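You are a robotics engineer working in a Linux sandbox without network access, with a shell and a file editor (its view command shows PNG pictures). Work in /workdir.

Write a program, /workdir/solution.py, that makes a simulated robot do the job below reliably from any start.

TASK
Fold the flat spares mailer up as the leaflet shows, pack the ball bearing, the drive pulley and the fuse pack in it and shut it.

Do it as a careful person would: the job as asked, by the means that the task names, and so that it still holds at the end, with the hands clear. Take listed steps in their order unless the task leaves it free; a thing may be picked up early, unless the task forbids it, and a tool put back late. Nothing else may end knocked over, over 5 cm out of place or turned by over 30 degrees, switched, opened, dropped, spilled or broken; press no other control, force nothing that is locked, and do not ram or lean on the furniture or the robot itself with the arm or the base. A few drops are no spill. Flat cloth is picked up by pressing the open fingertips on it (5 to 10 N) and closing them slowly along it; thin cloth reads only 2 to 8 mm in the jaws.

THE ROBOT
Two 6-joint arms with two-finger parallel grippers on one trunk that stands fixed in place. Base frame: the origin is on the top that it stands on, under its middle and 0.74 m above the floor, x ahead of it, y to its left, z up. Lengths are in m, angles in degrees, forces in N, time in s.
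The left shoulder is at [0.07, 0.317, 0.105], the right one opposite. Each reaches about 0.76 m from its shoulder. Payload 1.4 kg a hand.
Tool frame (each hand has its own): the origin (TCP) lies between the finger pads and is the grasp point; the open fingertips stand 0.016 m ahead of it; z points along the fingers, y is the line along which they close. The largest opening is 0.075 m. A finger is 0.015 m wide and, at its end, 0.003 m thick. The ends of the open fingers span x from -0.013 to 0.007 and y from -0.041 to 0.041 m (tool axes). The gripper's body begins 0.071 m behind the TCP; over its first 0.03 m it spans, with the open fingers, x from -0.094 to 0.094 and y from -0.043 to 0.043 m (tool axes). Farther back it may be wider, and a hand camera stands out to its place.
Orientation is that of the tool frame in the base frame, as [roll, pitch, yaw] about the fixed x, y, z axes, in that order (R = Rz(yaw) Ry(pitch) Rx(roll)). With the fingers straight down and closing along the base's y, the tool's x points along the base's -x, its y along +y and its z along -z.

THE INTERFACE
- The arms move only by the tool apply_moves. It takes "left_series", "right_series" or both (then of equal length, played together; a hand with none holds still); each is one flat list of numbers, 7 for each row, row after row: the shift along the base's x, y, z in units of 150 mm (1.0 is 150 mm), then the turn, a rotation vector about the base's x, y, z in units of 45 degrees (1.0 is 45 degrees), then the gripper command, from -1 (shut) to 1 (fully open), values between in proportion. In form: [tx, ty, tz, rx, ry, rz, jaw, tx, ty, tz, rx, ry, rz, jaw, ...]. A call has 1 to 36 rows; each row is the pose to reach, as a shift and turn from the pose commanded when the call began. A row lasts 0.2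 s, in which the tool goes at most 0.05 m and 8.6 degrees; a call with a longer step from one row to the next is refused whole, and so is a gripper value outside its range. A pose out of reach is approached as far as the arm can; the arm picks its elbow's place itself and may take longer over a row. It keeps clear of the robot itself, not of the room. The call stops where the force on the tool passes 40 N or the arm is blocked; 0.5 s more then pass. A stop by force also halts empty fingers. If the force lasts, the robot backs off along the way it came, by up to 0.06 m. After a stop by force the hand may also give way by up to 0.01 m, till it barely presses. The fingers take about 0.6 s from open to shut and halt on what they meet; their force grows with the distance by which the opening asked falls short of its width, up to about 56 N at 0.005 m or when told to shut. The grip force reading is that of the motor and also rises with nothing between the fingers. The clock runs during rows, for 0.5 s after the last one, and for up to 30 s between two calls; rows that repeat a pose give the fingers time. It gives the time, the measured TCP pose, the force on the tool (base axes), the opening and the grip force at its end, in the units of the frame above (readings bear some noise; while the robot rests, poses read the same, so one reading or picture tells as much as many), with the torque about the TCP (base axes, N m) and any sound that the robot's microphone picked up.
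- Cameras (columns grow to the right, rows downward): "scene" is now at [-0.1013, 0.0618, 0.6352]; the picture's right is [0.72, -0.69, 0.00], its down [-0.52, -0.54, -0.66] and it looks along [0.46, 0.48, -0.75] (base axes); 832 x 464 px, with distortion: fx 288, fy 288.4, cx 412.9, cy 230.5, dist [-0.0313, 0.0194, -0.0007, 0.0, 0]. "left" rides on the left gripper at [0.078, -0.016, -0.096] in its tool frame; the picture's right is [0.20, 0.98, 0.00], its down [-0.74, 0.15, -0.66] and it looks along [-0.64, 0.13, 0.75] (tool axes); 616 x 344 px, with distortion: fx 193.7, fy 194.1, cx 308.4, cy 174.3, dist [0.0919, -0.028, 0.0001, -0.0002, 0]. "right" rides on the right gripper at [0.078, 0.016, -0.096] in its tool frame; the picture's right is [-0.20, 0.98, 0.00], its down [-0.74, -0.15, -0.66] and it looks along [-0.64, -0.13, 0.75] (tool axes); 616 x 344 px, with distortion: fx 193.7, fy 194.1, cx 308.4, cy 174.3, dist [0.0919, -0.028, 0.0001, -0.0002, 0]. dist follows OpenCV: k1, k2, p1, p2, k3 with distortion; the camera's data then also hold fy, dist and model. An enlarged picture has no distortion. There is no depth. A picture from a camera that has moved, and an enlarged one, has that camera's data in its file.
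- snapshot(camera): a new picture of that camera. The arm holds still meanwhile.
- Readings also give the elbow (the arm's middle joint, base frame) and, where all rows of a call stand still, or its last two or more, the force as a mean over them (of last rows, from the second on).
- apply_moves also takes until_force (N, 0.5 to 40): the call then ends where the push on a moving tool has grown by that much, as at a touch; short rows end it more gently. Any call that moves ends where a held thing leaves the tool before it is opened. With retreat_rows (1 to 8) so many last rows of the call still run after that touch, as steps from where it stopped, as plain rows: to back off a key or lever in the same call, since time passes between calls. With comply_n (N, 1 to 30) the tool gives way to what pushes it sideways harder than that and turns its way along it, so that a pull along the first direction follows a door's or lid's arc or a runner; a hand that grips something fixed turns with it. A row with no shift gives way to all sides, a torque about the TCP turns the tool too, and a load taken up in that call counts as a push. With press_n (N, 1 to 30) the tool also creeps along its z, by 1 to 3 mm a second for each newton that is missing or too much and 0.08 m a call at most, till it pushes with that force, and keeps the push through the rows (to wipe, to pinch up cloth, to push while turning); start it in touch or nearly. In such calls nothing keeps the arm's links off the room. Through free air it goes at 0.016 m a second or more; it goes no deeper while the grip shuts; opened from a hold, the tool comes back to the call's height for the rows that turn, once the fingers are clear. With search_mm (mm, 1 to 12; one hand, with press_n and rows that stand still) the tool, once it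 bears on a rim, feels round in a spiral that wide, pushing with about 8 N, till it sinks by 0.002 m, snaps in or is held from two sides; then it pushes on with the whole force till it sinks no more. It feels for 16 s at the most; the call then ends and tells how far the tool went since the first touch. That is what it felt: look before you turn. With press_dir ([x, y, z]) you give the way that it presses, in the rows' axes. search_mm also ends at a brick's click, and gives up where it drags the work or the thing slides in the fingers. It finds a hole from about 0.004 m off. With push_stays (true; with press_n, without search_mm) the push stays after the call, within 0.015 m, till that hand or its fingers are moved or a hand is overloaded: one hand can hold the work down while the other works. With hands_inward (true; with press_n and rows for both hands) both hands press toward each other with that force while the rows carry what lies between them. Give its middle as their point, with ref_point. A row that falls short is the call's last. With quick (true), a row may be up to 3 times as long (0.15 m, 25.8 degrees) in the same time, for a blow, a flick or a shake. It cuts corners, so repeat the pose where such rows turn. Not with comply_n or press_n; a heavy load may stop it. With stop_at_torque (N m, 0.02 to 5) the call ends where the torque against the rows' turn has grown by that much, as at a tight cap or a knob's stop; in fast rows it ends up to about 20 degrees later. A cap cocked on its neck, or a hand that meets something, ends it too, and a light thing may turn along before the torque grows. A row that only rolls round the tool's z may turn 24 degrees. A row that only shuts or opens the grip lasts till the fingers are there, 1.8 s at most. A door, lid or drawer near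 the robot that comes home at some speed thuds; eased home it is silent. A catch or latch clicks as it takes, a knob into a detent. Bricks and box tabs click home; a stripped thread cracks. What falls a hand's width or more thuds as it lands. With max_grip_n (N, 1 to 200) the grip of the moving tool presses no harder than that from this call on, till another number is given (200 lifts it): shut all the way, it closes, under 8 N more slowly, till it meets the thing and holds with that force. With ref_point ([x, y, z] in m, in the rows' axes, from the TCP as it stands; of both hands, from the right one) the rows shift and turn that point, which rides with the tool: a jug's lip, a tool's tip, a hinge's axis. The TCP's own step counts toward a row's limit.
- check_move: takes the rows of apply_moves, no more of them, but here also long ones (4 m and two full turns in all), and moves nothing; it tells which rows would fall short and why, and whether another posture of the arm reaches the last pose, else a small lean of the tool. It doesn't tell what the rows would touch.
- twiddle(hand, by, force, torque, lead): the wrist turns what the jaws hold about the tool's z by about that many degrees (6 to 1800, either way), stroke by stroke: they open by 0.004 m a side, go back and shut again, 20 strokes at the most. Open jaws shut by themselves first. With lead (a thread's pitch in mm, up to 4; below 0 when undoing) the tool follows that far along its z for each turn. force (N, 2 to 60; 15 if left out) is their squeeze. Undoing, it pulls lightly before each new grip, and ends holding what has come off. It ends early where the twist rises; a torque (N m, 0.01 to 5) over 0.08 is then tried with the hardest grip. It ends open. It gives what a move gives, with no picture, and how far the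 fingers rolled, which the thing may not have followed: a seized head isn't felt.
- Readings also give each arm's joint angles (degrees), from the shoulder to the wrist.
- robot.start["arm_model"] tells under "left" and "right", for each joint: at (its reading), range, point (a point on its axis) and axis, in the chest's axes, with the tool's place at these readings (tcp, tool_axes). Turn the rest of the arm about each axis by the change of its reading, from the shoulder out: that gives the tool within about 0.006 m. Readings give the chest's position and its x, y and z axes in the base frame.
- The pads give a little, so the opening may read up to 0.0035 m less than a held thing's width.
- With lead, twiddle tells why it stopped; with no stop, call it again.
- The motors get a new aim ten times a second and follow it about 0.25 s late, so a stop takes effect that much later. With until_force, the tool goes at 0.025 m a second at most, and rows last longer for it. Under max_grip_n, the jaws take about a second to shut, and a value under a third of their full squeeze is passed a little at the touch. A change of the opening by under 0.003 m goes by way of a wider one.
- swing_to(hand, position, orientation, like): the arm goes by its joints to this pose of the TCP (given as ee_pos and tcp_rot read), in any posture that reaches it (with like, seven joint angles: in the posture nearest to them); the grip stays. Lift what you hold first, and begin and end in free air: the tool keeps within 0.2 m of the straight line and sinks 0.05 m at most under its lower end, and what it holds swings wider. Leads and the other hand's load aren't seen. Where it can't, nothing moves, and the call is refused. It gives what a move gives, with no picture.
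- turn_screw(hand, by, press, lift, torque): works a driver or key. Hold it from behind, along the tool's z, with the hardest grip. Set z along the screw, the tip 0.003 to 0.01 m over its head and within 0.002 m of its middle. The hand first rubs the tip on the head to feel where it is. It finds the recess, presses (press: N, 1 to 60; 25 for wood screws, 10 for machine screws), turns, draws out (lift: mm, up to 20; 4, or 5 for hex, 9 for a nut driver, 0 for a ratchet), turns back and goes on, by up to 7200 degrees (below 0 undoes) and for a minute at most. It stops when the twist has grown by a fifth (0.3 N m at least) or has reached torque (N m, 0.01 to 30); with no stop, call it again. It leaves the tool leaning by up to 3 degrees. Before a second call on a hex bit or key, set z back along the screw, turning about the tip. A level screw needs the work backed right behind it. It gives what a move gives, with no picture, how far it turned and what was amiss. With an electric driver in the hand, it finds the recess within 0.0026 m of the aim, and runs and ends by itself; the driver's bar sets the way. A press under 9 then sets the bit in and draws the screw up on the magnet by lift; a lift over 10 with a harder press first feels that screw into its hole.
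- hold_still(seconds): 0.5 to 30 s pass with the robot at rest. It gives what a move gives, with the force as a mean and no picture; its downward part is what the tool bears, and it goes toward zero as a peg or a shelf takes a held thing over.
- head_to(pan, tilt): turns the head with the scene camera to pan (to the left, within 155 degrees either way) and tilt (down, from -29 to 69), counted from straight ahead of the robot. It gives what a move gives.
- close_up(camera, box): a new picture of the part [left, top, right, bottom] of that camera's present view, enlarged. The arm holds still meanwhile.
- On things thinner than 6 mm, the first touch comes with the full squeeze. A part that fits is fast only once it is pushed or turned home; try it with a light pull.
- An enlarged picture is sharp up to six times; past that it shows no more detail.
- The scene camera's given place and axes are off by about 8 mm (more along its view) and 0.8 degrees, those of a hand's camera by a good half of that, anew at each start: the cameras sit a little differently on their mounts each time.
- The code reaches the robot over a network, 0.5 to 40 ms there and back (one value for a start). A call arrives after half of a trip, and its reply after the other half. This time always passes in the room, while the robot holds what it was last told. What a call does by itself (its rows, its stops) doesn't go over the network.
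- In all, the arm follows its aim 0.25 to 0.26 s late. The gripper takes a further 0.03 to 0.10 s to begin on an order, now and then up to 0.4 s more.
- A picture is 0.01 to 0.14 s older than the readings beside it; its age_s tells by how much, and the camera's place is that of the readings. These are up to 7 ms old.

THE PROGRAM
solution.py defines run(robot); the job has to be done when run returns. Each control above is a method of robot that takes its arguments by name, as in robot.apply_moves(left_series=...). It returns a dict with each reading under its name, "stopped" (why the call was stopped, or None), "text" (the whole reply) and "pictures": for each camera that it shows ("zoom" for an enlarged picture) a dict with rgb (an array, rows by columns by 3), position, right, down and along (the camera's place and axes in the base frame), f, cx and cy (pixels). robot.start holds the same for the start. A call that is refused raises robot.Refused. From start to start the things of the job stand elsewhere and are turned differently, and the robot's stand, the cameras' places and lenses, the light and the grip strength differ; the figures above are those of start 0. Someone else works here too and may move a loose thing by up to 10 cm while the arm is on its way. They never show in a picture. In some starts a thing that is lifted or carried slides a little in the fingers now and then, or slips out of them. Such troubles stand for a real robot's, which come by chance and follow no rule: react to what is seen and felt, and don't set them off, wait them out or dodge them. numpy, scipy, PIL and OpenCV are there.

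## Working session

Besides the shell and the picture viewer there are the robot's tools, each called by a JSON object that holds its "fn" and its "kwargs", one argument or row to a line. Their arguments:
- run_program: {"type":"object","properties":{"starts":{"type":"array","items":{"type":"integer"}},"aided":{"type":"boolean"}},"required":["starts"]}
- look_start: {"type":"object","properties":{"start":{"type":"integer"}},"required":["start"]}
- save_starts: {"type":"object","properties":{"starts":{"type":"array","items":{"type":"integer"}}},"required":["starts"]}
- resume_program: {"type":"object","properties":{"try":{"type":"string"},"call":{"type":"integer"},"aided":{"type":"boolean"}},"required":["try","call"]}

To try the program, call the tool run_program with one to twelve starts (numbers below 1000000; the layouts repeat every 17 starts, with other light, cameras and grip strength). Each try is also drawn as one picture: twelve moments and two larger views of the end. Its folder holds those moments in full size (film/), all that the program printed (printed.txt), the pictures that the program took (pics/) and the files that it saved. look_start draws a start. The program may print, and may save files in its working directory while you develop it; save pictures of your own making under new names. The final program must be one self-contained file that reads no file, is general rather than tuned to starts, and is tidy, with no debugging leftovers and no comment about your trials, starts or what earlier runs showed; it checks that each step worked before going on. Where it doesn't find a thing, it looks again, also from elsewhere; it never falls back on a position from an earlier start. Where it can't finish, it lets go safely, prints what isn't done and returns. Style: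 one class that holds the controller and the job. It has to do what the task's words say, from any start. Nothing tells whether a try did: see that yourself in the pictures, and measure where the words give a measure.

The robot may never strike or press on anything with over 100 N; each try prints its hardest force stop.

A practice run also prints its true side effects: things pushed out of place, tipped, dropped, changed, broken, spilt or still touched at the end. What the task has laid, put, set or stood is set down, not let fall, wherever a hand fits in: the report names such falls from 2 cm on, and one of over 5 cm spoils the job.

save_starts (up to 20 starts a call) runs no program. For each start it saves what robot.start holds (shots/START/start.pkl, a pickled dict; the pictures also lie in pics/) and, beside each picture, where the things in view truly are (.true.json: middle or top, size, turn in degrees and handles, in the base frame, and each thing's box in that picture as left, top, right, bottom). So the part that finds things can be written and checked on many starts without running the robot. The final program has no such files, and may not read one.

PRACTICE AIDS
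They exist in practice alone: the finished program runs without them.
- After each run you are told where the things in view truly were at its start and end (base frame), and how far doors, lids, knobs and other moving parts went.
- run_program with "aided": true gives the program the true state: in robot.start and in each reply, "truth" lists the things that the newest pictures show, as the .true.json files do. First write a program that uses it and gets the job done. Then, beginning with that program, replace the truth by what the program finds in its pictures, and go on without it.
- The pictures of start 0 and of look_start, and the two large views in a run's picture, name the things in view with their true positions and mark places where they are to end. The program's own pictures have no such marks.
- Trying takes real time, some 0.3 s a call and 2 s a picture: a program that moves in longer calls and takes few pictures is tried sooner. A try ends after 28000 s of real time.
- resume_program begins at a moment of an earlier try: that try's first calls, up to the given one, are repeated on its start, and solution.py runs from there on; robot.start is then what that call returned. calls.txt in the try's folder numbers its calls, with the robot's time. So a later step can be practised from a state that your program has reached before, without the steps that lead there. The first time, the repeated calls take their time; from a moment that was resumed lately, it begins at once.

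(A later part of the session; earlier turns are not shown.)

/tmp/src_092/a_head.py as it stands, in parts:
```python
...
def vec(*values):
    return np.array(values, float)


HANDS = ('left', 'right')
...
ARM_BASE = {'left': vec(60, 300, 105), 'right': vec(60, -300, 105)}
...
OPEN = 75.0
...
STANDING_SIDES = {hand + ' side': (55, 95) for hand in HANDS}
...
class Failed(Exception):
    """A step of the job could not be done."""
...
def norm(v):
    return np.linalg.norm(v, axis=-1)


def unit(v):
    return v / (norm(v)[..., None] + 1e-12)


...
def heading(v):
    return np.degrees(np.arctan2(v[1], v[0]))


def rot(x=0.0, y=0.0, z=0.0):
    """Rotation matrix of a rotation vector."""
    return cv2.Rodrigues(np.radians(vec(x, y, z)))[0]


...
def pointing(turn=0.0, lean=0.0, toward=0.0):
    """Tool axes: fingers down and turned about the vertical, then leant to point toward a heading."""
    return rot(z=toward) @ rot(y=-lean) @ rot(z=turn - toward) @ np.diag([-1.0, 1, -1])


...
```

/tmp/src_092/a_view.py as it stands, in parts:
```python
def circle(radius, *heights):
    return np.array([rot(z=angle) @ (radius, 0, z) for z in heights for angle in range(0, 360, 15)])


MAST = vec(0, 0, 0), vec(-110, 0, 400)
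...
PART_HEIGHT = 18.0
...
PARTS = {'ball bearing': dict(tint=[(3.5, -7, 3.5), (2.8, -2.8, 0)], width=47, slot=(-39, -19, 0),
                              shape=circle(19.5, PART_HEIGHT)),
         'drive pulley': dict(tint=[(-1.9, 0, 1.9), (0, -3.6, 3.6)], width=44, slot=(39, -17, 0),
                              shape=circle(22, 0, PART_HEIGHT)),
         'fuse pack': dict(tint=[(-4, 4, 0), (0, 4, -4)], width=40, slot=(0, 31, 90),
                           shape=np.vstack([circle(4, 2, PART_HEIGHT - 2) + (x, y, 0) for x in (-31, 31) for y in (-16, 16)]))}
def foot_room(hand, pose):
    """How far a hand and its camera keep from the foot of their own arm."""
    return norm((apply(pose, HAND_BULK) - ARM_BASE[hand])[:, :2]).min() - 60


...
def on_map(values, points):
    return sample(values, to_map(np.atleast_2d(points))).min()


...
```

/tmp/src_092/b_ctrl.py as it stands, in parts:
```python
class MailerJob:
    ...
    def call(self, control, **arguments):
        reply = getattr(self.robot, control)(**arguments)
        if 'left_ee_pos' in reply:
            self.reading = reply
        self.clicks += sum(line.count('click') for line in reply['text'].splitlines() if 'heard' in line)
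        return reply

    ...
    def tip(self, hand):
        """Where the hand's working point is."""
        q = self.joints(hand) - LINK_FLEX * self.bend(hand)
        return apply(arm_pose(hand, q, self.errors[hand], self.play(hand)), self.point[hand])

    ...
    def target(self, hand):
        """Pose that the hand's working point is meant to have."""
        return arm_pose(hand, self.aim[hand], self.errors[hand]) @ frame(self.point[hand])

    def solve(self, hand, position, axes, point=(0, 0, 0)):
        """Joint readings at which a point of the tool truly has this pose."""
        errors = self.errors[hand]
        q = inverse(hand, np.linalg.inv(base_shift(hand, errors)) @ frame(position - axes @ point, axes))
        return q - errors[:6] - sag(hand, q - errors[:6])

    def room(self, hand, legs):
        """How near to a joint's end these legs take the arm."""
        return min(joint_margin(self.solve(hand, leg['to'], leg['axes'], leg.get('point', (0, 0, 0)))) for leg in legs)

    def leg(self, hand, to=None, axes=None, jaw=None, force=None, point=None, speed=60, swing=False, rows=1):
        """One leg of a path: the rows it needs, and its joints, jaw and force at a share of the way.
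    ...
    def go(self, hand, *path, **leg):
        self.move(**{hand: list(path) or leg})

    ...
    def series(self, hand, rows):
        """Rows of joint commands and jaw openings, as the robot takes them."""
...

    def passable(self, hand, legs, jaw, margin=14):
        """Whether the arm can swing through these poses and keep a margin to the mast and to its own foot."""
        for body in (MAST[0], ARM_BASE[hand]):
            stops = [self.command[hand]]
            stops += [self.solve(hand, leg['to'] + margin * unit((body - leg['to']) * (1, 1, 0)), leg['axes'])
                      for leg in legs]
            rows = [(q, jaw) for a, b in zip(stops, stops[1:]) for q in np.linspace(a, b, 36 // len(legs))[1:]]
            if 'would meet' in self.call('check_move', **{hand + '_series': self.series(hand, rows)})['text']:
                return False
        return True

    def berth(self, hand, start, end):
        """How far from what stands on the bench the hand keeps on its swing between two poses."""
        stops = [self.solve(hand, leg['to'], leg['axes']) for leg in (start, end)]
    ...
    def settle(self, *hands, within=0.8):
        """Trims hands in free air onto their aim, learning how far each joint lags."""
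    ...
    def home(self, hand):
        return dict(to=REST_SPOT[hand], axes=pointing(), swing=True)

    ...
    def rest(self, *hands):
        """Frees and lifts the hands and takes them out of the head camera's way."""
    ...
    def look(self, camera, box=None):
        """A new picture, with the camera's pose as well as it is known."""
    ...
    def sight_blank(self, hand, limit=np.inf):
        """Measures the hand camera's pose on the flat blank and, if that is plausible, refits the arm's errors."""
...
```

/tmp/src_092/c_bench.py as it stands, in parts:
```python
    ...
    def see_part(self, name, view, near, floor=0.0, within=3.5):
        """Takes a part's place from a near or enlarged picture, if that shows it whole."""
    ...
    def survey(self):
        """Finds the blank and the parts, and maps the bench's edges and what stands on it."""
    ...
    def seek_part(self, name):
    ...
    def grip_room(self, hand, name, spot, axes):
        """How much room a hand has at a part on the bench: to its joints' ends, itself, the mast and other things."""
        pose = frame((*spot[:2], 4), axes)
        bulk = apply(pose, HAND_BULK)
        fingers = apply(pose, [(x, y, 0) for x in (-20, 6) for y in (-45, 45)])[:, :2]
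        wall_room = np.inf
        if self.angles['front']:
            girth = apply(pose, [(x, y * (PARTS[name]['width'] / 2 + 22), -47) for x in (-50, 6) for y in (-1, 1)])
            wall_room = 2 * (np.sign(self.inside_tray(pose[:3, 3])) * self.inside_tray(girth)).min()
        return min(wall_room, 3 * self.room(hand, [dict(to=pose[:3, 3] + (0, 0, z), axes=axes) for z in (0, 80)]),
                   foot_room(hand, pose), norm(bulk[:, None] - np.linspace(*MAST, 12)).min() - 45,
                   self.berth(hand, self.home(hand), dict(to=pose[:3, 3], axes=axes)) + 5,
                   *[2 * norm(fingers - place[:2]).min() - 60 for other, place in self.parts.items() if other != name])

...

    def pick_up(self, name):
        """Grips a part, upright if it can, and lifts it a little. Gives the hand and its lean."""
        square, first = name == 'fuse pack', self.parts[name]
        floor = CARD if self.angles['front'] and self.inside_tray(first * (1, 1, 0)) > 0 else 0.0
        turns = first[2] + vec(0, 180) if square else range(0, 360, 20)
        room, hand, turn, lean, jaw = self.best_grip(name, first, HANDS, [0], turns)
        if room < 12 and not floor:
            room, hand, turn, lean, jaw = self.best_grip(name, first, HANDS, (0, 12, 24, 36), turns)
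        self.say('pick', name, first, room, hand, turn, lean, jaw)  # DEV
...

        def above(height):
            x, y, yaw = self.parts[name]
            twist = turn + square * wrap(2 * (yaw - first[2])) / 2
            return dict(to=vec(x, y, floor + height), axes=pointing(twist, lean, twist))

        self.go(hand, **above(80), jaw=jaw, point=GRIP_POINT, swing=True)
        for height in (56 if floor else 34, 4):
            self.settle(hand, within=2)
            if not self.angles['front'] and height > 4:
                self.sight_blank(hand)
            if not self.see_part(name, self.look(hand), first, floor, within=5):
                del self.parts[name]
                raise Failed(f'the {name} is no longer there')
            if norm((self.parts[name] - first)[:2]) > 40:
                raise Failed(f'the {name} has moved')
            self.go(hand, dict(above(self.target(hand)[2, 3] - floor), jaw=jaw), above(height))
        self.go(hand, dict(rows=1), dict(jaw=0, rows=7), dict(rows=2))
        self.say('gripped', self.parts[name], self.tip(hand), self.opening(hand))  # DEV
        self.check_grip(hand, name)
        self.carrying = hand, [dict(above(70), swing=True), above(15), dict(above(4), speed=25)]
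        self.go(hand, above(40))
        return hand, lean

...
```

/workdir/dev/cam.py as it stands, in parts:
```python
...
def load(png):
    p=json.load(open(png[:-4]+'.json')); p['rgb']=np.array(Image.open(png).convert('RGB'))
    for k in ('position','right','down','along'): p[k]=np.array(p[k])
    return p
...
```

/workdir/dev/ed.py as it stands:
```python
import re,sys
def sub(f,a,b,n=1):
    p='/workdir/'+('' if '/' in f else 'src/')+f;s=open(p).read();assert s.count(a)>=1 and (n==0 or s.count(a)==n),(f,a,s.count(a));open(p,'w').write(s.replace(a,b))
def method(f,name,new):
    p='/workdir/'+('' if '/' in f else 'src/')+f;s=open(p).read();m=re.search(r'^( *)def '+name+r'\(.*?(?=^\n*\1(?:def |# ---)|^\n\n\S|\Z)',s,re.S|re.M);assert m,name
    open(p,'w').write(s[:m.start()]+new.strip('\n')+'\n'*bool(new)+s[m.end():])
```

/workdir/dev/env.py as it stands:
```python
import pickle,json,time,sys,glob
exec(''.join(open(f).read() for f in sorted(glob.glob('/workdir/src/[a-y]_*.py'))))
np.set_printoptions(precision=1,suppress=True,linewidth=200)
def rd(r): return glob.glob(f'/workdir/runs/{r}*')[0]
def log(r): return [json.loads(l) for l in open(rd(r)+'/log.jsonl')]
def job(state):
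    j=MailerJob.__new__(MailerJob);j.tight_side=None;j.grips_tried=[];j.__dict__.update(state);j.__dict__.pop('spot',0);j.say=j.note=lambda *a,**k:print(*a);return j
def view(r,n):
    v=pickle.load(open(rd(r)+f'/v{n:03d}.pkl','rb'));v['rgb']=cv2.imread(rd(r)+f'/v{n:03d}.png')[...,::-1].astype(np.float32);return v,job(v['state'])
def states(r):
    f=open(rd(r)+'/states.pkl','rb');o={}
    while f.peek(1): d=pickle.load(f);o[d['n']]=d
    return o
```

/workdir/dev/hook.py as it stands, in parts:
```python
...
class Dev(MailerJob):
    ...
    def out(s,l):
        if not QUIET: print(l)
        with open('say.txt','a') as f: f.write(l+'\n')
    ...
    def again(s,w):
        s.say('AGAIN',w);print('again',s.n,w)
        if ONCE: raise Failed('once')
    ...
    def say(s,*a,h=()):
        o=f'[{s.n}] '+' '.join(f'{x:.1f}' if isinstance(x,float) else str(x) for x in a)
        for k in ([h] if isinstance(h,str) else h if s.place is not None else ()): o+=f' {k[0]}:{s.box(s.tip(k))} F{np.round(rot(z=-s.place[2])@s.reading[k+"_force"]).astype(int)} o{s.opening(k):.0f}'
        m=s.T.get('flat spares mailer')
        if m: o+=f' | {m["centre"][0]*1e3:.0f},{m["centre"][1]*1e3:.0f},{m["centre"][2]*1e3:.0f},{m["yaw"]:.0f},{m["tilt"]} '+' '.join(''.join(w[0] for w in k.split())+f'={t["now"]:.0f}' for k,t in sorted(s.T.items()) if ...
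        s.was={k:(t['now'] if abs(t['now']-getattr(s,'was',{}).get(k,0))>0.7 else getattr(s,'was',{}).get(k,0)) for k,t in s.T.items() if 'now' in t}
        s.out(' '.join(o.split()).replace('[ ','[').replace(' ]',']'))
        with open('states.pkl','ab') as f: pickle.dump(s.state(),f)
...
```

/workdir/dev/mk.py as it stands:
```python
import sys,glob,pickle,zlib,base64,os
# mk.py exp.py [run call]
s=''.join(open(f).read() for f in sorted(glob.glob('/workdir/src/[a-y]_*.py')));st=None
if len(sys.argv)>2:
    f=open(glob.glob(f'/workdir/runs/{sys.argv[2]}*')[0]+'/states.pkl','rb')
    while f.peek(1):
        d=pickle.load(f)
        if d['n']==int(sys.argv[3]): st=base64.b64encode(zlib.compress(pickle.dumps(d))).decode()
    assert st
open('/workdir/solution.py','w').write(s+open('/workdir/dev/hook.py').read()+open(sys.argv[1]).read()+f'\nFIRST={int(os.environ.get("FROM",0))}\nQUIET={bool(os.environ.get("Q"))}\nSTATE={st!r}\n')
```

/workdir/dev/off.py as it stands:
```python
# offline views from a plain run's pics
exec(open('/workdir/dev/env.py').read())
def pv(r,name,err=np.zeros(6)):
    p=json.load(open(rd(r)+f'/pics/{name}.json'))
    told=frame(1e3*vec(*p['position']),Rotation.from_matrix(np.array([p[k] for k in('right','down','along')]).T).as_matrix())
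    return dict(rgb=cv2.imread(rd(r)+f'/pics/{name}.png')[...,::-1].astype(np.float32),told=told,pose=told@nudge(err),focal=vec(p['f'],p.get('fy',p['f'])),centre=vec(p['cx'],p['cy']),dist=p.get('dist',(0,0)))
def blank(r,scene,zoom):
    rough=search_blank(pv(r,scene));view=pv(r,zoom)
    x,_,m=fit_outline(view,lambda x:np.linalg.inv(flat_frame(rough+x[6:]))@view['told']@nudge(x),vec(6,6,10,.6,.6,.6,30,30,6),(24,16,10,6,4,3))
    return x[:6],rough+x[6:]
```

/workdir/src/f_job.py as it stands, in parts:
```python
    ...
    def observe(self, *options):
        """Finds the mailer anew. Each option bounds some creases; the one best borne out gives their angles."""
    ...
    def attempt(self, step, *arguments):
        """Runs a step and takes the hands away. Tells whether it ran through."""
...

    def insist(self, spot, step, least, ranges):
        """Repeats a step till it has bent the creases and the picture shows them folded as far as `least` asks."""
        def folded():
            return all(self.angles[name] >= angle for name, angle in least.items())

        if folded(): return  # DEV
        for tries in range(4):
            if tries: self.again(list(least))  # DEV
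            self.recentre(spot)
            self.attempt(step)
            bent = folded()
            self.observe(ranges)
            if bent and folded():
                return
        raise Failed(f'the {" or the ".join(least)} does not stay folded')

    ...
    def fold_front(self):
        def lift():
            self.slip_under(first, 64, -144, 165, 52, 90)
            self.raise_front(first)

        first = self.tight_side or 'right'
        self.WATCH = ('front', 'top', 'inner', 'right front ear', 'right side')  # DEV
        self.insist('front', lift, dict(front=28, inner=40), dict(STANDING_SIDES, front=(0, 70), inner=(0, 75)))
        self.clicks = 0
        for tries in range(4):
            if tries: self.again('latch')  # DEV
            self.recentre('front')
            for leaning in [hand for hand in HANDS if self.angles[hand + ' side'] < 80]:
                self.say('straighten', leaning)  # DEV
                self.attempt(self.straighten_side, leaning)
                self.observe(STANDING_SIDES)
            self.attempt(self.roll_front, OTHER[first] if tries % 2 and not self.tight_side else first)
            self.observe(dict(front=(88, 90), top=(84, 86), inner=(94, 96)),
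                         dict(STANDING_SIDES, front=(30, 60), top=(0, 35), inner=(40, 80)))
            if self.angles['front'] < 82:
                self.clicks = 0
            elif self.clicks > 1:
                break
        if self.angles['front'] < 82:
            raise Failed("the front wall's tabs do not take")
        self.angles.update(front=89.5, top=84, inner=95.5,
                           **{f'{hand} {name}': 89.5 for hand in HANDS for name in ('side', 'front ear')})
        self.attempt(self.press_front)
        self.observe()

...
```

```bash
cd /workdir && sed -n 58,75p src/f_job.py && python3 - <<'E'
exec(open('/workdir/dev/ed.py').read())
sub('f_job.py',"def insist(self, spot, step, least, ranges):","def insist(self, spot, step, least, *options):")
sub('f_job.py',"""        for tries in range(4):
            if tries: self.again(list(least))  # DEV""","""        bent = False
        for tries in range(4):
            if tries: self.again(list(least))  # DEV""")
sub('f_job.py',"""            bent = folded()
            self.observe(ranges)""","""            bent = bent or folded()
            self.observe(*options)""")
sub('f_job.py',"""dict(front=28, inner=40), dict(STANDING_SIDES, front=(0, 70), inner=(0, 75)))""","""dict(front=28, inner=40), dict(STANDING_SIDES, front=(40, 46), inner=(50, 60)),
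                    dict(STANDING_SIDES, front=(0, 70), inner=(0, 75)))""")
E
Q=1 python3 dev/mk.py dev/full.py; A=runs/094_start1015/pics; python3 dev/sheet.py /tmp/s1.png 4 380 $A/029_scene.png $A/047_right.png $A/051_right.png $A/060_scene.png $A/435_right.png $A/496_left.png $A/499_left.png runs/094_start1015/film/11*.png
```

```text
    def insist(self, spot, step, least, ranges):
        """Repeats a step till it has bent the creases and the picture shows them folded as far as `least` asks."""
        def folded():
            return all(self.angles[name] >= angle for name, angle in least.items())

        if folded(): return  # DEV
        for tries in range(4):
            if tries: self.again(list(least))  # DEV
            self.recentre(spot)
            self.attempt(step)
            bent = folded()
            self.observe(ranges)
            if bent and folded():
                return
        raise Failed(f'the {" or the ".join(least)} does not stay folded')

    def clear_spot(self):
        """Sees what room there is for the work, and parks the parts that lie there or on the blank's way."""
```

View /tmp/s1.png

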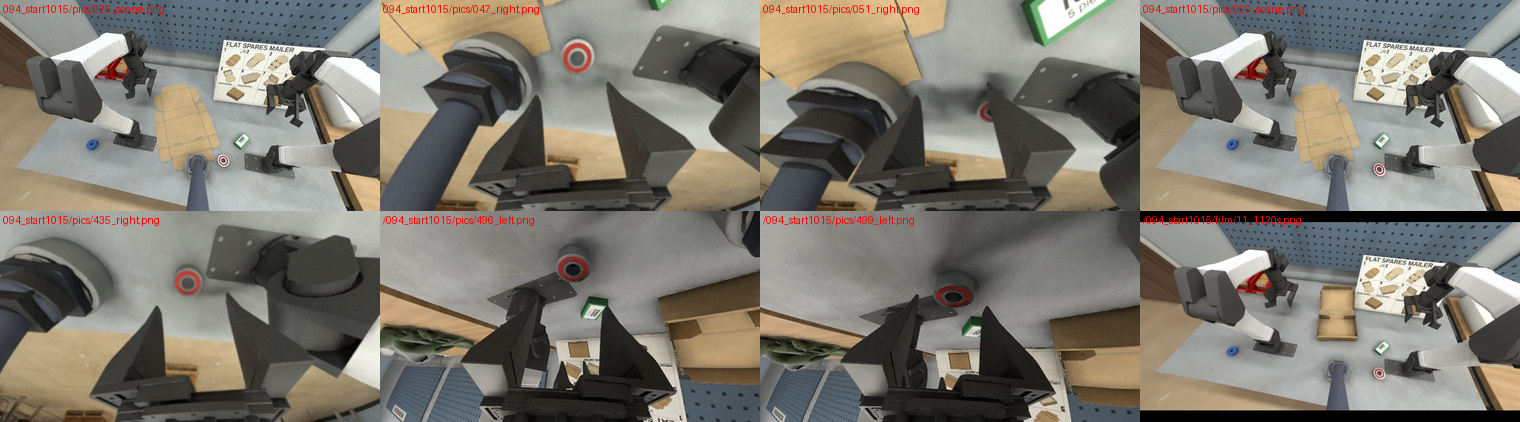

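```bash
cd /workdir && cat > dev/x.py <<'E'


def main(s):
    s.rest();out=[]
    def ok(h,p,ax,jaw):
        legs=[s.home(h)]+[dict(to=vec(p[0],p[1],z),axes=ax) for z in (80,p[2])]
        return s.room(h,legs)>0 and s.passable(h,legs,jaw,0)
    s.call=lambda c,**k:getattr(s.robot,c)(**k)
    for label,a,b,hands in (('inner',vec(30,-125),vec(30,-215),HANDS),('outer',vec(40,-480),vec(40,-390),['right']),('front',vec(220,-225),vec(100,-225),HANDS)):
      for h in hands:
        for jaw,z,lean in ((60,4,0),(60,11,0),(60,4,24),(0,17,0),(0,17,24)):
            row=[]
            for turn in range(0,360,30):
                ax=pointing(turn,lean,turn);P=lambda t:np.append(a+(b-a)*t,z)
                if not ok(h,P(0),ax,jaw): row.append('   .');continue
                lo,hi=0,1
                for _ in range(6):
                    m=(lo+hi)/2
                    if ok(h,P(m),ax,jaw): lo=m
                    else: hi=m
                row.append(f'{abs(P(lo)[int(label!="front")]):4.0f}')
            print(label,h[0],f'j{jaw:2d} z{z:2d} l{lean:2d}',''.join(row))
E
Q=1 python3 dev/mk.py dev/x.py
```

```text
(no output)
```

{"fn": "run_program", "kwargs": {
  "starts": [12],
  "aided": true
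}}

```text
start 12: the program crashed; ended at 47 s after 1309 calls; force stops 0; side effects: none; picture: runs/095_start12/film.png
truly, at the start (base frame, m): flat spares mailer middle [0.16, 0.082, 0.002], turned -65.0 degrees; ball bearing middle [0.043, -0.106, 0.009], turned -71.0 degrees; flat spares mailer inside top [0.162, 0.083, 0.003], turned -65.0 degrees; drive pulley middle [0.002, 0.481, 0.009], turned -38.0 degrees; fuse pack middle [0.145, -0.188, 0.009], turned -38.0 degrees; flat spares mailer lid flap middle [0.399, 0.196, 0.002], turned to 0.0 degrees (shut 90.0, open 0.0); leaflet middle [0.454, -0.246, 0.133], turned -88.0 degrees; flat spares mailer left lid wing middle [0.281, 0.256, 0.002], turned to 0.0 degrees (shut 90.0, open 0.0); flat spares mailer lid middle [0.324, 0.16, 0.002], turned to -0.0 degrees (shut 90.0, open 0.0); flat spares mailer left back ear middle [0.194, 0.226, 0.002], turned to 0.0 degrees (shut 90.0, open 0.0); flat spares mailer right lid wing middle [0.371, 0.066, 0.002], turned to 0.0 degrees (shut 90.0, open 0.0); flat spares mailer back wall middle [0.244, 0.122, 0.002], turned to -0.0 degrees (shut 90.0, open 0.0); parts carton middle [0.487, 0.53, 0.032], turned -90.0 degrees; parts bin middle [0.475, 0.53, 0.038], turned -92.0 degrees; flat spares mailer right side middle [0.21, -0.022, 0.002], turned to 0.0 degrees (shut 90.0, open 0.0); flat spares mailer right back ear middle [0.293, 0.018, 0.002], turned to 0.0 degrees (shut 90.0, open 0.0)
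truly, at the end (base frame, m): flat spares mailer middle [0.16, 0.082, 0.002], turned -65.0 degrees; ball bearing middle [0.043, -0.106, 0.009], turned -71.0 degrees; flat spares mailer inside top [0.162, 0.083, 0.003], turned -65.0 degrees; drive pulley middle [0.002, 0.481, 0.009], turned -38.0 degrees; fuse pack middle [0.145, -0.188, 0.009], turned -38.0 degrees; flat spares mailer left lid wing middle [0.281, 0.256, 0.002], turned to 0.0 degrees (shut 90.0, open 0.0); flat spares mailer left back ear middle [0.194, 0.226, 0.002], turned to 0.0 degrees (shut 90.0, open 0.0); flat spares mailer lid middle [0.324, 0.16, 0.002], turned to -0.0 degrees (shut 90.0, open 0.0); leaflet middle [0.454, -0.246, 0.133], turned -88.0 degrees; flat spares mailer left side middle [0.11, 0.187, 0.002], turned to 0.0 degrees (shut 90.0, open 0.0); flat spares mailer back wall middle [0.244, 0.122, 0.002], turned to -0.0 degrees (shut 90.0, open 0.0); flat spares mailer lid flap middle [0.399, 0.196, 0.002], turned to 0.0 degrees (shut 90.0, open 0.0); flat spares mailer right lid wing middle [0.371, 0.066, 0.002], turned to 0.0 degrees (shut 90.0, open 0.0); flat spares mailer right front ear middle [0.124, -0.063, 0.002], turned to -0.0 degrees (shut 90.0, open 0.0); flat spares mailer left front ear middle [0.025, 0.146, 0.002], turned to -0.0 degrees (shut 90.0, open 0.0); flat spares mailer right side middle [0.21, -0.022, 0.002], turned to 0.0 degrees (shut 90.0, open 0.0)
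truly, parts that move: flat spares mailer lid flap turns from 90 (shut) to 0 (open) degrees: 0 at the start, 0 to 0 on the way, 0 at the end; flat spares mailer left lid wing turns from 90 (shut) to 0 (open) degrees: 0 at the start, 0 to 0 on the way, 0 at the end; flat spares mailer lid turns from 90 (shut) to 0 (open) degrees: -0 at the start, -0 to -0 on the way, -0 at the end; flat spares mailer left back ear turns from 90 (shut) to 0 (open) degrees: 0 at the start, 0 to 0 on the way, 0 at the end; flat spares mailer right lid wing turns from 90 (shut) to 0 (open) degrees: 0 at the start, 0 to 0 on the way, 0 at the end; flat spares mailer back wall turns from 90 (shut) to 0 (open) degrees: -0 at the start, -0 to -0 on the way, -0 at the end; flat spares mailer right side turns from 90 (shut) to 0 (open) degrees: 0 at the start, 0 to 0 on the way, 0 at the end; flat spares mailer right back ear turns from 90 (shut) to 0 (open) degrees: 0 at the start, 0 to 0 on the way, 0 at the end
inner l j60 z 4 l 0  131   .   .   .   . 177 136 132   .   .   .   .
inner l j60 z11 l 0  132   .   .   .   . 177 139 132   .   .   .   .
inner l j60 z 4 l24  133   .   .   .   .   . 156 136 140   .   . 152
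inner l j 0 z17 l 0  135   .   .   .   . 177 142 132   .   .   . 131
inner l j 0 z17 l24  133   .   .   .   .   . 156 140 146   .   . 160
inner r j60 z 4 l 0  132 136   .   .   .   . 138 167   .   .   .   .
inner r j60 z11 l 0  133 139   .   .   .   . 140 167   .   .   .   .
inner r j60 z 4 l24  138 131 133   .   . 136 160   .   .   .   .   .
inner r j 0 z17 l 0  136 142   . 171   .   . 143 167   .   .   . 129
inner r j 0 z17 l24  143 138 140   .   . 148 160   .   .   .   .   .
outer r j60 z 4 l 0  465   .   .   .   . 434 439 434 418 465 436 460
outer r j60 z11 l 0  462 476   .   .   . 434 439 435 412 463 436 458
outer r j60 z 4 l24  460   .   .   .   .   . 441 467 449   . 460 472
outer r j 0 z17 l 0  460 472   .   .   . 434 439 434 410 462 436 456
outer r j 0 z17 l24  456   .   .   .   .   . 441 458 449   . 453 465
front l j60 z 4 l 0    .   .   .   .   .   .   .   .   .   .   .   .
front l j60 z11 l 0    .   .   .   .   .   .   .   .   .   .   .   .
front l j60 z 4 l24    .   .   .   .   .   .   .   .   .   .   .   .
front l j 0 z17 l 0    .   .   .   .   .   .   .   .   .   .   .   .
front l j 0 z17 l24    .   .   .   .   .   .   .   .   .   .   .   .
front r j60 z 4 l 0  132 207 196 160 171 194   .   .   . 190 169 160
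front r j60 z11 l 0  132 205 194 158 168 196   .   .   . 192 169 160
front r j60 z 4 l24  160   . 207 179 169   .   .   .   .   . 169 179
front r j 0 z17 l 0  132 203 192 154 168 196   .   .   . 192 169 160
front r j 0 z17 l24  162   . 209 181 169   .   .   .   .   . 168 181
Traceback (most recent call last):
  File "solution.py", line 1952, in run
    s.say('end t=',s.reading['clock'])
    ~~~~~^^^^^^^^^^^^^^^^^^^^^^^^^^^^^
  File "solution.py", line 1947, in say
    with open('states.pkl','ab') as f: pickle.dump(s.state(),f)
                                       ~~~~~~~~~~~^^^^^^^^^^^^^
AttributeError: Can't get local object 'main.<locals>.<lambda>'
```

```bash
cd /workdir && cat > dev/x.py <<'E'


def main(s):
    s.rest();out=[]
    rng=np.random.default_rng(0)
    def text(h,p,ax,jaw):
        legs=[dict(to=vec(p[0],p[1],z),axes=ax) for z in (80,p[2])]
        if s.room(h,legs)<1: return None
        stops=[s.command[h]]+[s.solve(h,l['to'],l['axes']) for l in legs]
        rows=[(q,jaw) for a,b in zip(stops,stops[1:]) for q in np.linspace(a,b,11)[1:]]
        return s.robot.check_move(**{h+'_series':s.series(h,rows)})['text']
    while len(out)<3500:
        h=HANDS[int(rng.random()<.7)];p=vec(rng.uniform(-80,180),rng.uniform(-260,-60) if rng.random()<.8 else rng.uniform(-480,-260),4)
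        turn,lean,jaw=rng.uniform(0,360),rng.choice([0,0,12,24,36,-12,-24]),rng.choice([0,60,75])
        t=text(h,p,pointing(turn,lean,turn),jaw)
        if t is not None: out.append((h,p,turn,lean,jaw,t))
    pickle.dump(out,open('probe.pkl','wb'))
E
Q=1 python3 dev/mk.py dev/x.py
```

```text
(no output)
```

{"fn": "run_program", "kwargs": {
  "starts": [3],
  "aided": true
}}

```text
start 3: the program ran to its end; ended at 89 s after 3504 calls; force stops 0; side effects: none; picture: runs/096_start3/film.png
truly, at the start (base frame, m): flat spares mailer middle [0.251, -0.016, 0.002], turned 106.0 degrees; ball bearing middle [0.285, 0.24, 0.009], turned 78.0 degrees; flat spares mailer inside top [0.25, -0.017, 0.003], turned 106.0 degrees; drive pulley middle [0.282, -0.204, 0.009], turned -61.0 degrees; fuse pack middle [0.197, 0.356, 0.009], turned -122.0 degrees; flat spares mailer right front ear middle [0.31, 0.121, 0.002], turned to -0.0 degrees (shut 90.0, open 0.0); flat spares mailer left front ear middle [0.375, -0.101, 0.002], turned to -0.0 degrees (shut 90.0, open 0.0); flat spares mailer left side middle [0.283, -0.127, 0.002], turned to 0.0 degrees (shut 90.0, open 0.0); flat spares mailer left back ear middle [0.194, -0.153, 0.002], turned to 0.0 degrees (shut 90.0, open 0.0); flat spares mailer right side middle [0.219, 0.095, 0.002], turned to 0.0 degrees (shut 90.0, open 0.0); flat spares mailer inner wall middle [0.393, 0.025, 0.002], turned to -0.0 degrees (shut 90.0, open 0.0); flat spares mailer wall top middle [0.367, 0.017, 0.002], turned to -0.0 degrees (shut 90.0, open 0.0); flat spares mailer front wall middle [0.341, 0.01, 0.002], turned to -0.0 degrees (shut 90.0, open 0.0); flat spares mailer left lid wing middle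 [0.104, -0.168, 0.002], turned to 0.0 degrees (shut 90.0, open 0.0); flat spares mailer back wall middle [0.162, -0.042, 0.002], turned to -0.0 degrees (shut 90.0, open 0.0); flat spares mailer right back ear middle [0.13, 0.069, 0.002], turned to 0.0 degrees (shut 90.0, open 0.0)
truly, at the end (base frame, m): flat spares mailer middle [0.251, -0.016, 0.002], turned 106.0 degrees; ball bearing middle [0.285, 0.24, 0.009], turned 78.0 degrees; flat spares mailer inside top [0.25, -0.017, 0.003], turned 106.0 degrees; drive pulley middle [0.282, -0.204, 0.009], turned -61.0 degrees; fuse pack middle [0.197, 0.356, 0.009], turned -122.0 degrees; flat spares mailer left back ear middle [0.194, -0.153, 0.002], turned to 0.0 degrees (shut 90.0, open 0.0); flat spares mailer left side middle [0.283, -0.127, 0.002], turned to 0.0 degrees (shut 90.0, open 0.0); flat spares mailer left lid wing middle [0.104, -0.168, 0.002], turned to 0.0 degrees (shut 90.0, open 0.0); flat spares mailer right front ear middle [0.31, 0.121, 0.002], turned to -0.0 degrees (shut 90.0, open 0.0); flat spares mailer right side middle [0.219, 0.095, 0.002], turned to 0.0 degrees (shut 90.0, open 0.0); flat spares mailer left front ear middle [0.375, -0.101, 0.002], turned to -0.0 degrees (shut 90.0, open 0.0); flat spares mailer right back ear middle [0.13, 0.069, 0.002], turned to 0.0 degrees (shut 90.0, open 0.0); flat spares mailer back wall middle [0.162, -0.042, 0.002], turned to -0.0 degrees (shut 90.0, open 0.0); flat spares mailer lid middle [0.077, -0.066, 0.002], turned to -0.0 degrees (shut 90.0, open 0.0); flat spares mailer front wall middle [0.341, 0.01, 0.002], turned to -0.0 degrees (shut 90.0, open 0.0); flat spares mailer wall top middle [0.367, 0.017, 0.002], turned to -0.0 degrees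 (shut 90.0, open 0.0)
truly, parts that move: flat spares mailer right front ear turns from 90 (shut) to 0 (open) degrees: -0 at the start, -0 to -0 on the way, -0 at the end; flat spares mailer left front ear turns from 90 (shut) to 0 (open) degrees: -0 at the start, -0 to -0 on the way, -0 at the end; flat spares mailer left side turns from 90 (shut) to 0 (open) degrees: 0 at the start, 0 to 0 on the way, 0 at the end; flat spares mailer left back ear turns from 90 (shut) to 0 (open) degrees: 0 at the start, 0 to 0 on the way, 0 at the end; flat spares mailer right side turns from 90 (shut) to 0 (open) degrees: 0 at the start, 0 to 0 on the way, 0 at the end; flat spares mailer inner wall turns from 90 (shut) to 0 (open) degrees: -0 at the start, -0 to -0 on the way, -0 at the end; flat spares mailer wall top turns from 90 (shut) to 0 (open) degrees: -0 at the start, -0 to -0 on the way, -0 at the end; flat spares mailer front wall turns from 90 (shut) to 0 (open) degrees: -0 at the start, -0 to -0 on the way, -0 at the end
```

```bash
cd /workdir && python3 - <<'E'
exec(open('/workdir/dev/env.py').read())
from collections import Counter
D=pickle.load(open(rd('096')+'/probe.pkl','rb'))
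C=Counter();ex={}
for d in D:
    k=re.sub(r'-?[\d.]+','#',d[5]);k=tuple(sorted(set(k.split('\n'))));C[k]+=1;ex[k]=d[5]
for k,n in C.most_common(9): print(n,ex[k][:420].replace('\n',' // '),'\n')
print(len(C))
E
```

```text
1165 every row is in reach 

209 right hand would fall short: row 9, 10, 11, 12, 13, 14, 15, 16, 17, 18, 19, 20 (row 9: the arm would meet the robot's body; short by 0.005 m and 1.0 degrees; no clear posture reaches the last pose from here) 

159 right hand would fall short: row 8, 9, 10, 11, 12, 13, 14, 15, 16, 17, 18, 19, 20 (row 8: the arm would meet the robot's body; short by 0.003 m and 1.0 degrees; no clear posture reaches the last pose from here) 

152 right hand would fall short: row 10, 11, 12, 13, 14, 15, 16, 17, 18, 19, 20 (row 10: the arm would meet the robot's body; short by 0.008 m and 3.0 degrees; no clear posture reaches the last pose from here; it does with the tool turned by [10.0, 28.0, 0.0] degrees about the base axes) 

127 right hand would fall short: row 10, 11, 12, 13, 14, 15, 16, 17, 18, 19, 20 (row 10: the arm would meet the robot's body; short by 0.004 m and 0.0 degrees; no clear posture reaches the last pose from here) 

102 right hand would fall short: row 9, 10, 11, 12, 13, 14, 15, 16, 17, 18, 19, 20 (row 9: the arm would meet the robot's body; short by 0.013 m and 4.0 degrees; no clear posture reaches the last pose from here; it does with the tool turned by [30.0, 0.0, 0.0] degrees about the base axes) 

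94 right hand would fall short: row 7, 8, 9, 10, 11, 12, 13, 14, 15, 16, 17, 18, 19, 20 (row 7: the arm would meet the robot's body; short by 0.015 m and 7.0 degrees; no clear posture reaches the last pose from here) 

86 right hand would fall short: row 8, 9, 10, 11, 12, 13, 14, 15, 16, 17, 18, 19, 20 (row 8: the arm would meet the robot's body; short by 0.037 m and 10.0 degrees; another posture of the arm reaches the last pose) 

86 right hand would fall short: row 14, 15, 16, 17, 18, 19, 20 (row 14: the arm would meet the robot's body; short by 0.009 m and 0.0 degrees; no clear posture reaches the last pose from here) 

101
```

```bash
cd /workdir && python3 - <<'E'
exec(open('/workdir/dev/env.py').read())
from collections import Counter
D=pickle.load(open(rd('096')+'/probe.pkl','rb'))
print(Counter((re.search(r'\(row \d+: (.*?);',d[5]) or [0,'ok'])[1] for d in D))
S=2;tiles=[]
for h,leans in (('right',[0]),('right',[12,24,36]),('right',[-12,-24]),('left',[0,12,24,36,-12,-24])):
    im=np.full((300*S,460*S,3),255,np.uint8);P=lambda p:(int((-p[1]-40)*S),int((200-p[0])*S))
    cv2.circle(im,P((60,-300)),35*S,(0,0,0),1);cv2.rectangle(im,P((10,-200)),P((82,-400)),(0,0,0),1);cv2.circle(im,P((20,-173)),23*S,(255,0,0),1)
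    for d in D:
        if d[0]==h and d[3] in leans:
            ok='every' in d[5];last='20 (' in d[5];e=d[1]+rot(z=d[2])@(9 if ok else 4,0,0)
            c=(0,150,0) if ok else (160,160,255) if last else (255,150,0)
            cv2.line(im,P(d[1]),P(e),c,2 if ok else 1);cv2.circle(im,P(d[1]),3 if ok else 1,c,-1)
    cv2.putText(im,h+str(leans),(5,20),0,.7,(0,0,0));tiles.append(im)
cv2.imwrite('/tmp/s1.png',cv2.resize(np.vstack([np.hstack(tiles[:2]),np.hstack(tiles[2:])]),None,fx=.8,fy=.8,interpolation=cv2.INTER_AREA))
E
```

```text
Counter({"the arm would meet the robot's body": 2074, 'ok': 1165, 'joint 6 at its end (1 is at the shoulder)': 171, 'the arm would meet the other arm': 51, 'joint 4 at its end (1 is at the shoulder)': 34, 'joint 4, 6 at its end (1 is at the shoulder)': 5})
```

View /tmp/s1.png

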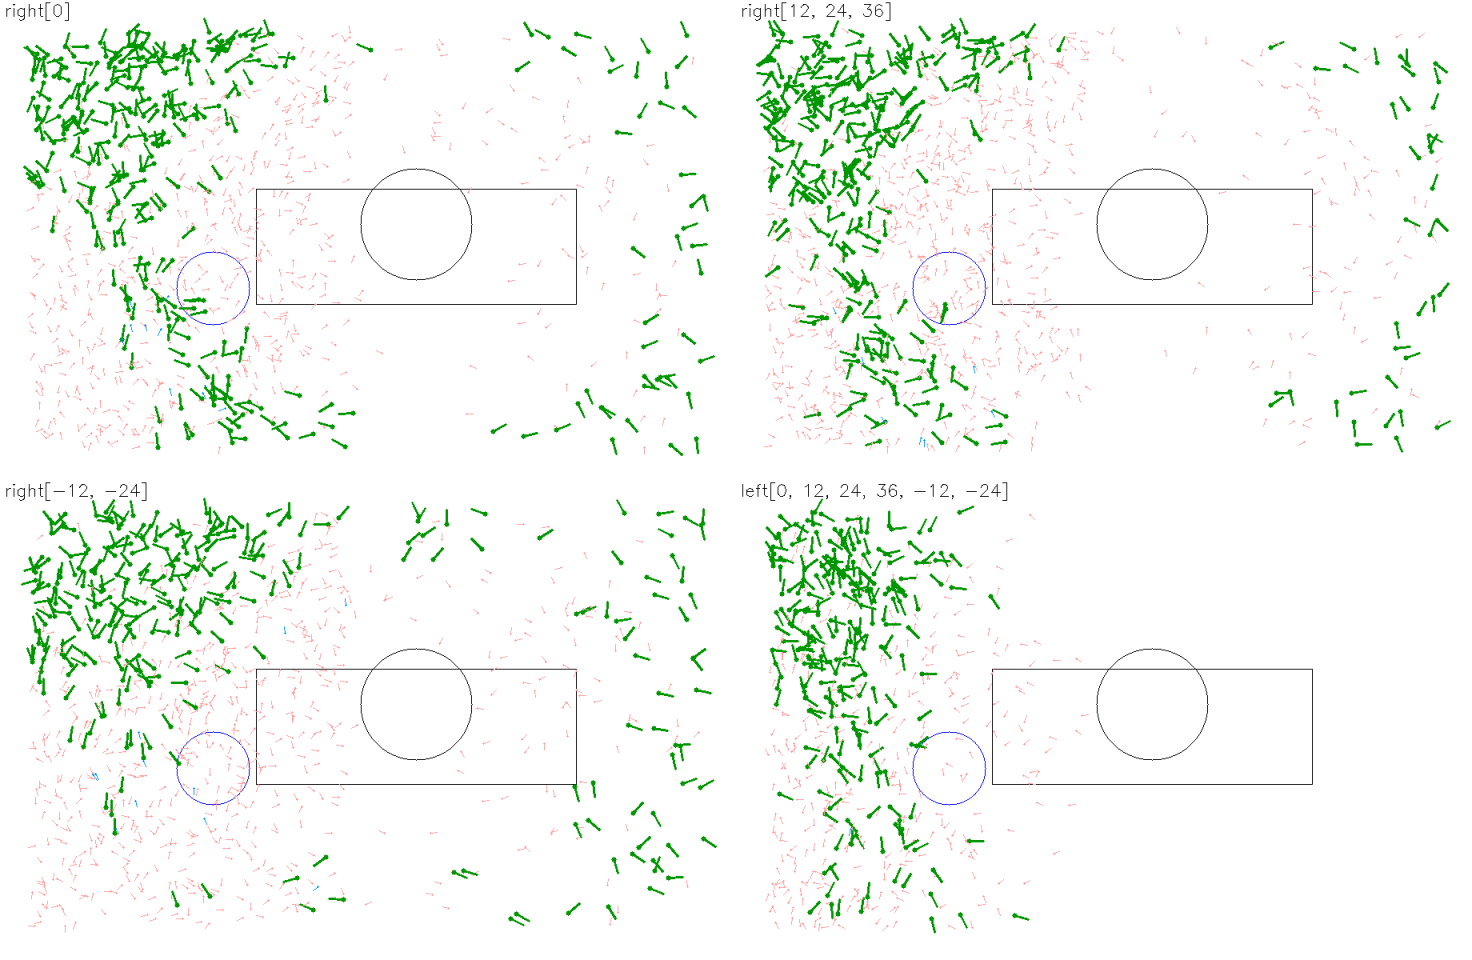

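```bash
cd /workdir
grep -n "def best_grip" -A58 src/c_bench.py | grep -n DEV; grep -n "would meet" src/*.py; sed -n 44,58p runs/094_start1015/calls.txt | tr '\n' ';'
```

```text
29:128-        self.say('pick', name, first, room, hand, turn, lean, jaw)  # DEV
51:150-        self.say('gripped', self.parts[name], self.tip(hand), self.opening(hand))  # DEV
src/b_ctrl.py:168:            if 'would meet' in self.call('check_move', **{hand + '_series': self.series(hand, rows)})['text']:
44 56.2 s snapshot;45 58.0 s apply_moves;46 59.8 s apply_moves;47 61.4 s apply_moves;48 69.2 s apply_moves;49 71.3 s apply_moves;50 72.3 s head_to;51 72.4 s snapshot;52 72.7 s close_up;53 73.8 s head_to;54 73.9 s snapshot;55 74.0 s snapshot;56 74.8 s close_up;57 78.4 s apply_moves;58 79.8 s apply_moves;
```

```bash
cd /workdir && python3 - <<'E'
exec(open('/workdir/dev/ed.py').read())
method('b_ctrl.py','passable','''
    def passable(self, hand, legs, jaw, margin=14):
        """Whether the arm can swing through these poses and keep a margin to the mast and to the arms' feet."""
        foot = min(ARM_BASE.values(), key=lambda base: norm(base - legs[-1]['to']))
        for body in [foot, MAST[0]] if margin else [foot]:
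            stops = [self.command[hand]]
            stops += [self.solve(hand, leg['to'] + margin * unit((body - leg['to']) * (1, 1, 0)), leg['axes'],
                                 leg.get('point', (0, 0, 0))) for leg in legs]
            rows = [(q, jaw) for a, b in zip(stops, stops[1:]) for q in np.linspace(a, b, 36 // len(legs))[1:]]
            if 'fall short' in self.call('check_move', **{hand + '_series': self.series(hand, rows)})['text']:
                return False
        return True
''')
sub('c_bench.py','''    def pick_up(self, name):''','''    def draw_out(self, name):
        """Slides a part that no grip can get at toward open bench, under one fingertip."""
        def openness(spot):
            reach = min(norm((spot - base)[:2]) for base in ARM_BASE.values())
            return min(reach - 165, 500 - reach, norm(spot) - 100, on_map(self.inland, spot) - 30,
                       on_map(self.clear, spot) - 50)

        def track(axes, finger):
            spot = self.parts[name] * (1, 1, 0) + (0, 0, PART_HEIGHT)
            return [dict(to=to, axes=axes, point=vec(0, finger, 0)) for to in (spot + (0, 0, 60), spot, spot + shift)]

        def room(hand, axes, finger):
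            return self.grip_room(hand, name, first - finger * axes[:, 1], axes)

        first = self.parts[name] * (1, 1, 0)
        shift = max(circle(55, 0), key=lambda shift: openness(first + shift))
        touches = [(hand, pointing(turn, lean, heading(-shift)), finger) for hand in HANDS for turn in range(0, 360, 15)
                   for lean, finger in ((0, 39), (0, -39), (20, 0), (40, 0))]
        for hand, axes, finger in sorted(touches, key=lambda touch: -room(*touch))[:60]:
            if self.passable(hand, [self.home(hand), *track(axes, finger)], OPEN, 8):
                break
        else:
            raise Failed(f'no finger gets to the {name}')
        self.go(hand, **track(axes, finger)[0], jaw=OPEN if finger else 0, swing=True)
        self.sight_part(hand, name)
        over, on, end = track(axes, finger)
        self.say('draw', name, hand, heading(-axes[:, 0]), axes[2, 2], finger, self.parts[name], shift)  # DEV
        self.go(hand, over, dict(to=on['to'] + (0, 0, 12)), dict(on, speed=25), dict(force=(0, 0, -5), rows=2),
                dict(force=2.8 * unit(shift) + (0, 0, -5)), dict(end, speed=30), dict(rows=2))
        self.say('drawn', self.tip(hand), self.reading[hand + '_force'], self.T[name]['centre'], self.T[name]['tilt'])  # DEV
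        self.go(hand, to=self.tip(hand), force=(0, 0, 0))

    def sight_part(self, hand, name, floor=0.0):
        """Takes a part's place anew from the hand that hovers over it."""
        expected = self.parts[name]
        self.settle(hand, within=2)
        if not self.angles['front'] and self.target(hand)[2, 3] > 60:
            self.sight_blank(hand)
        if not self.see_part(name, self.look(hand), expected, floor, within=5):
            del self.parts[name]
            raise Failed(f'the {name} is no longer there')
        if norm((self.parts[name] - expected)[:2]) > 40:
            raise Failed(f'the {name} has moved')

    def pick_up(self, name):''')
sub('c_bench.py','''            self.settle(hand, within=2)
            if not self.angles['front'] and height > 4:
                self.sight_blank(hand)
            if not self.see_part(name, self.look(hand), first, floor, within=5):
                del self.parts[name]
                raise Failed(f'the {name} is no longer there')
            if norm((self.parts[name] - first)[:2]) > 40:
                raise Failed(f'the {name} has moved')
''','''            self.sight_part(hand, name, floor)
''')
sub('c_bench.py',"foot_room(hand, pose), norm(bulk","*[foot_room(arm, pose) for arm in HANDS], 3 * bulk[:, 2].min() - 40,\n                   norm(bulk")
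E
grep -n "def pick_up" -A36 src/c_bench.py | tail -18
cat > dev/x.py <<'E'


def main(s):
    s.survey()
    for name in PARTS:
        print(name,s.parts[name],s.T[name]['centre'])
        s.attempt(s.draw_out,name);s.seek_part(name)
        print(' ->',s.parts[name],s.T[name]['centre'],s.T[name]['tilt'])
E
python3 dev/mk.py dev/x.py
```

```text
184-        for height in (56 if floor else 34, 4):
185-            self.sight_part(hand, name, floor)
186-            self.go(hand, dict(above(self.target(hand)[2, 3] - floor), jaw=jaw), above(height))
187-        self.go(hand, dict(rows=1), dict(jaw=0, rows=7), dict(rows=2))
188-        self.say('gripped', self.parts[name], self.tip(hand), self.opening(hand))  # DEV
189-        self.check_grip(hand, name)
190-        self.carrying = hand, [dict(above(70), swing=True), above(15), dict(above(4), speed=25)]
191-        self.go(hand, above(40))
192-        return hand, lean
193-
194-    def check_grip(self, hand, name):
195-        if abs(self.opening(hand) - PARTS[name]['width']) > 9:
196-            self.parts.pop(name)
197-            raise Failed(f'the {name} is not in the fingers')
198-
199-    def set_down(self, hand, name, spot, axes):
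200-        """Lowers the held part onto a spot, allowing for how it sits in the fingers, and lets go."""
201-        height = self.target(hand)[2, 3]
```

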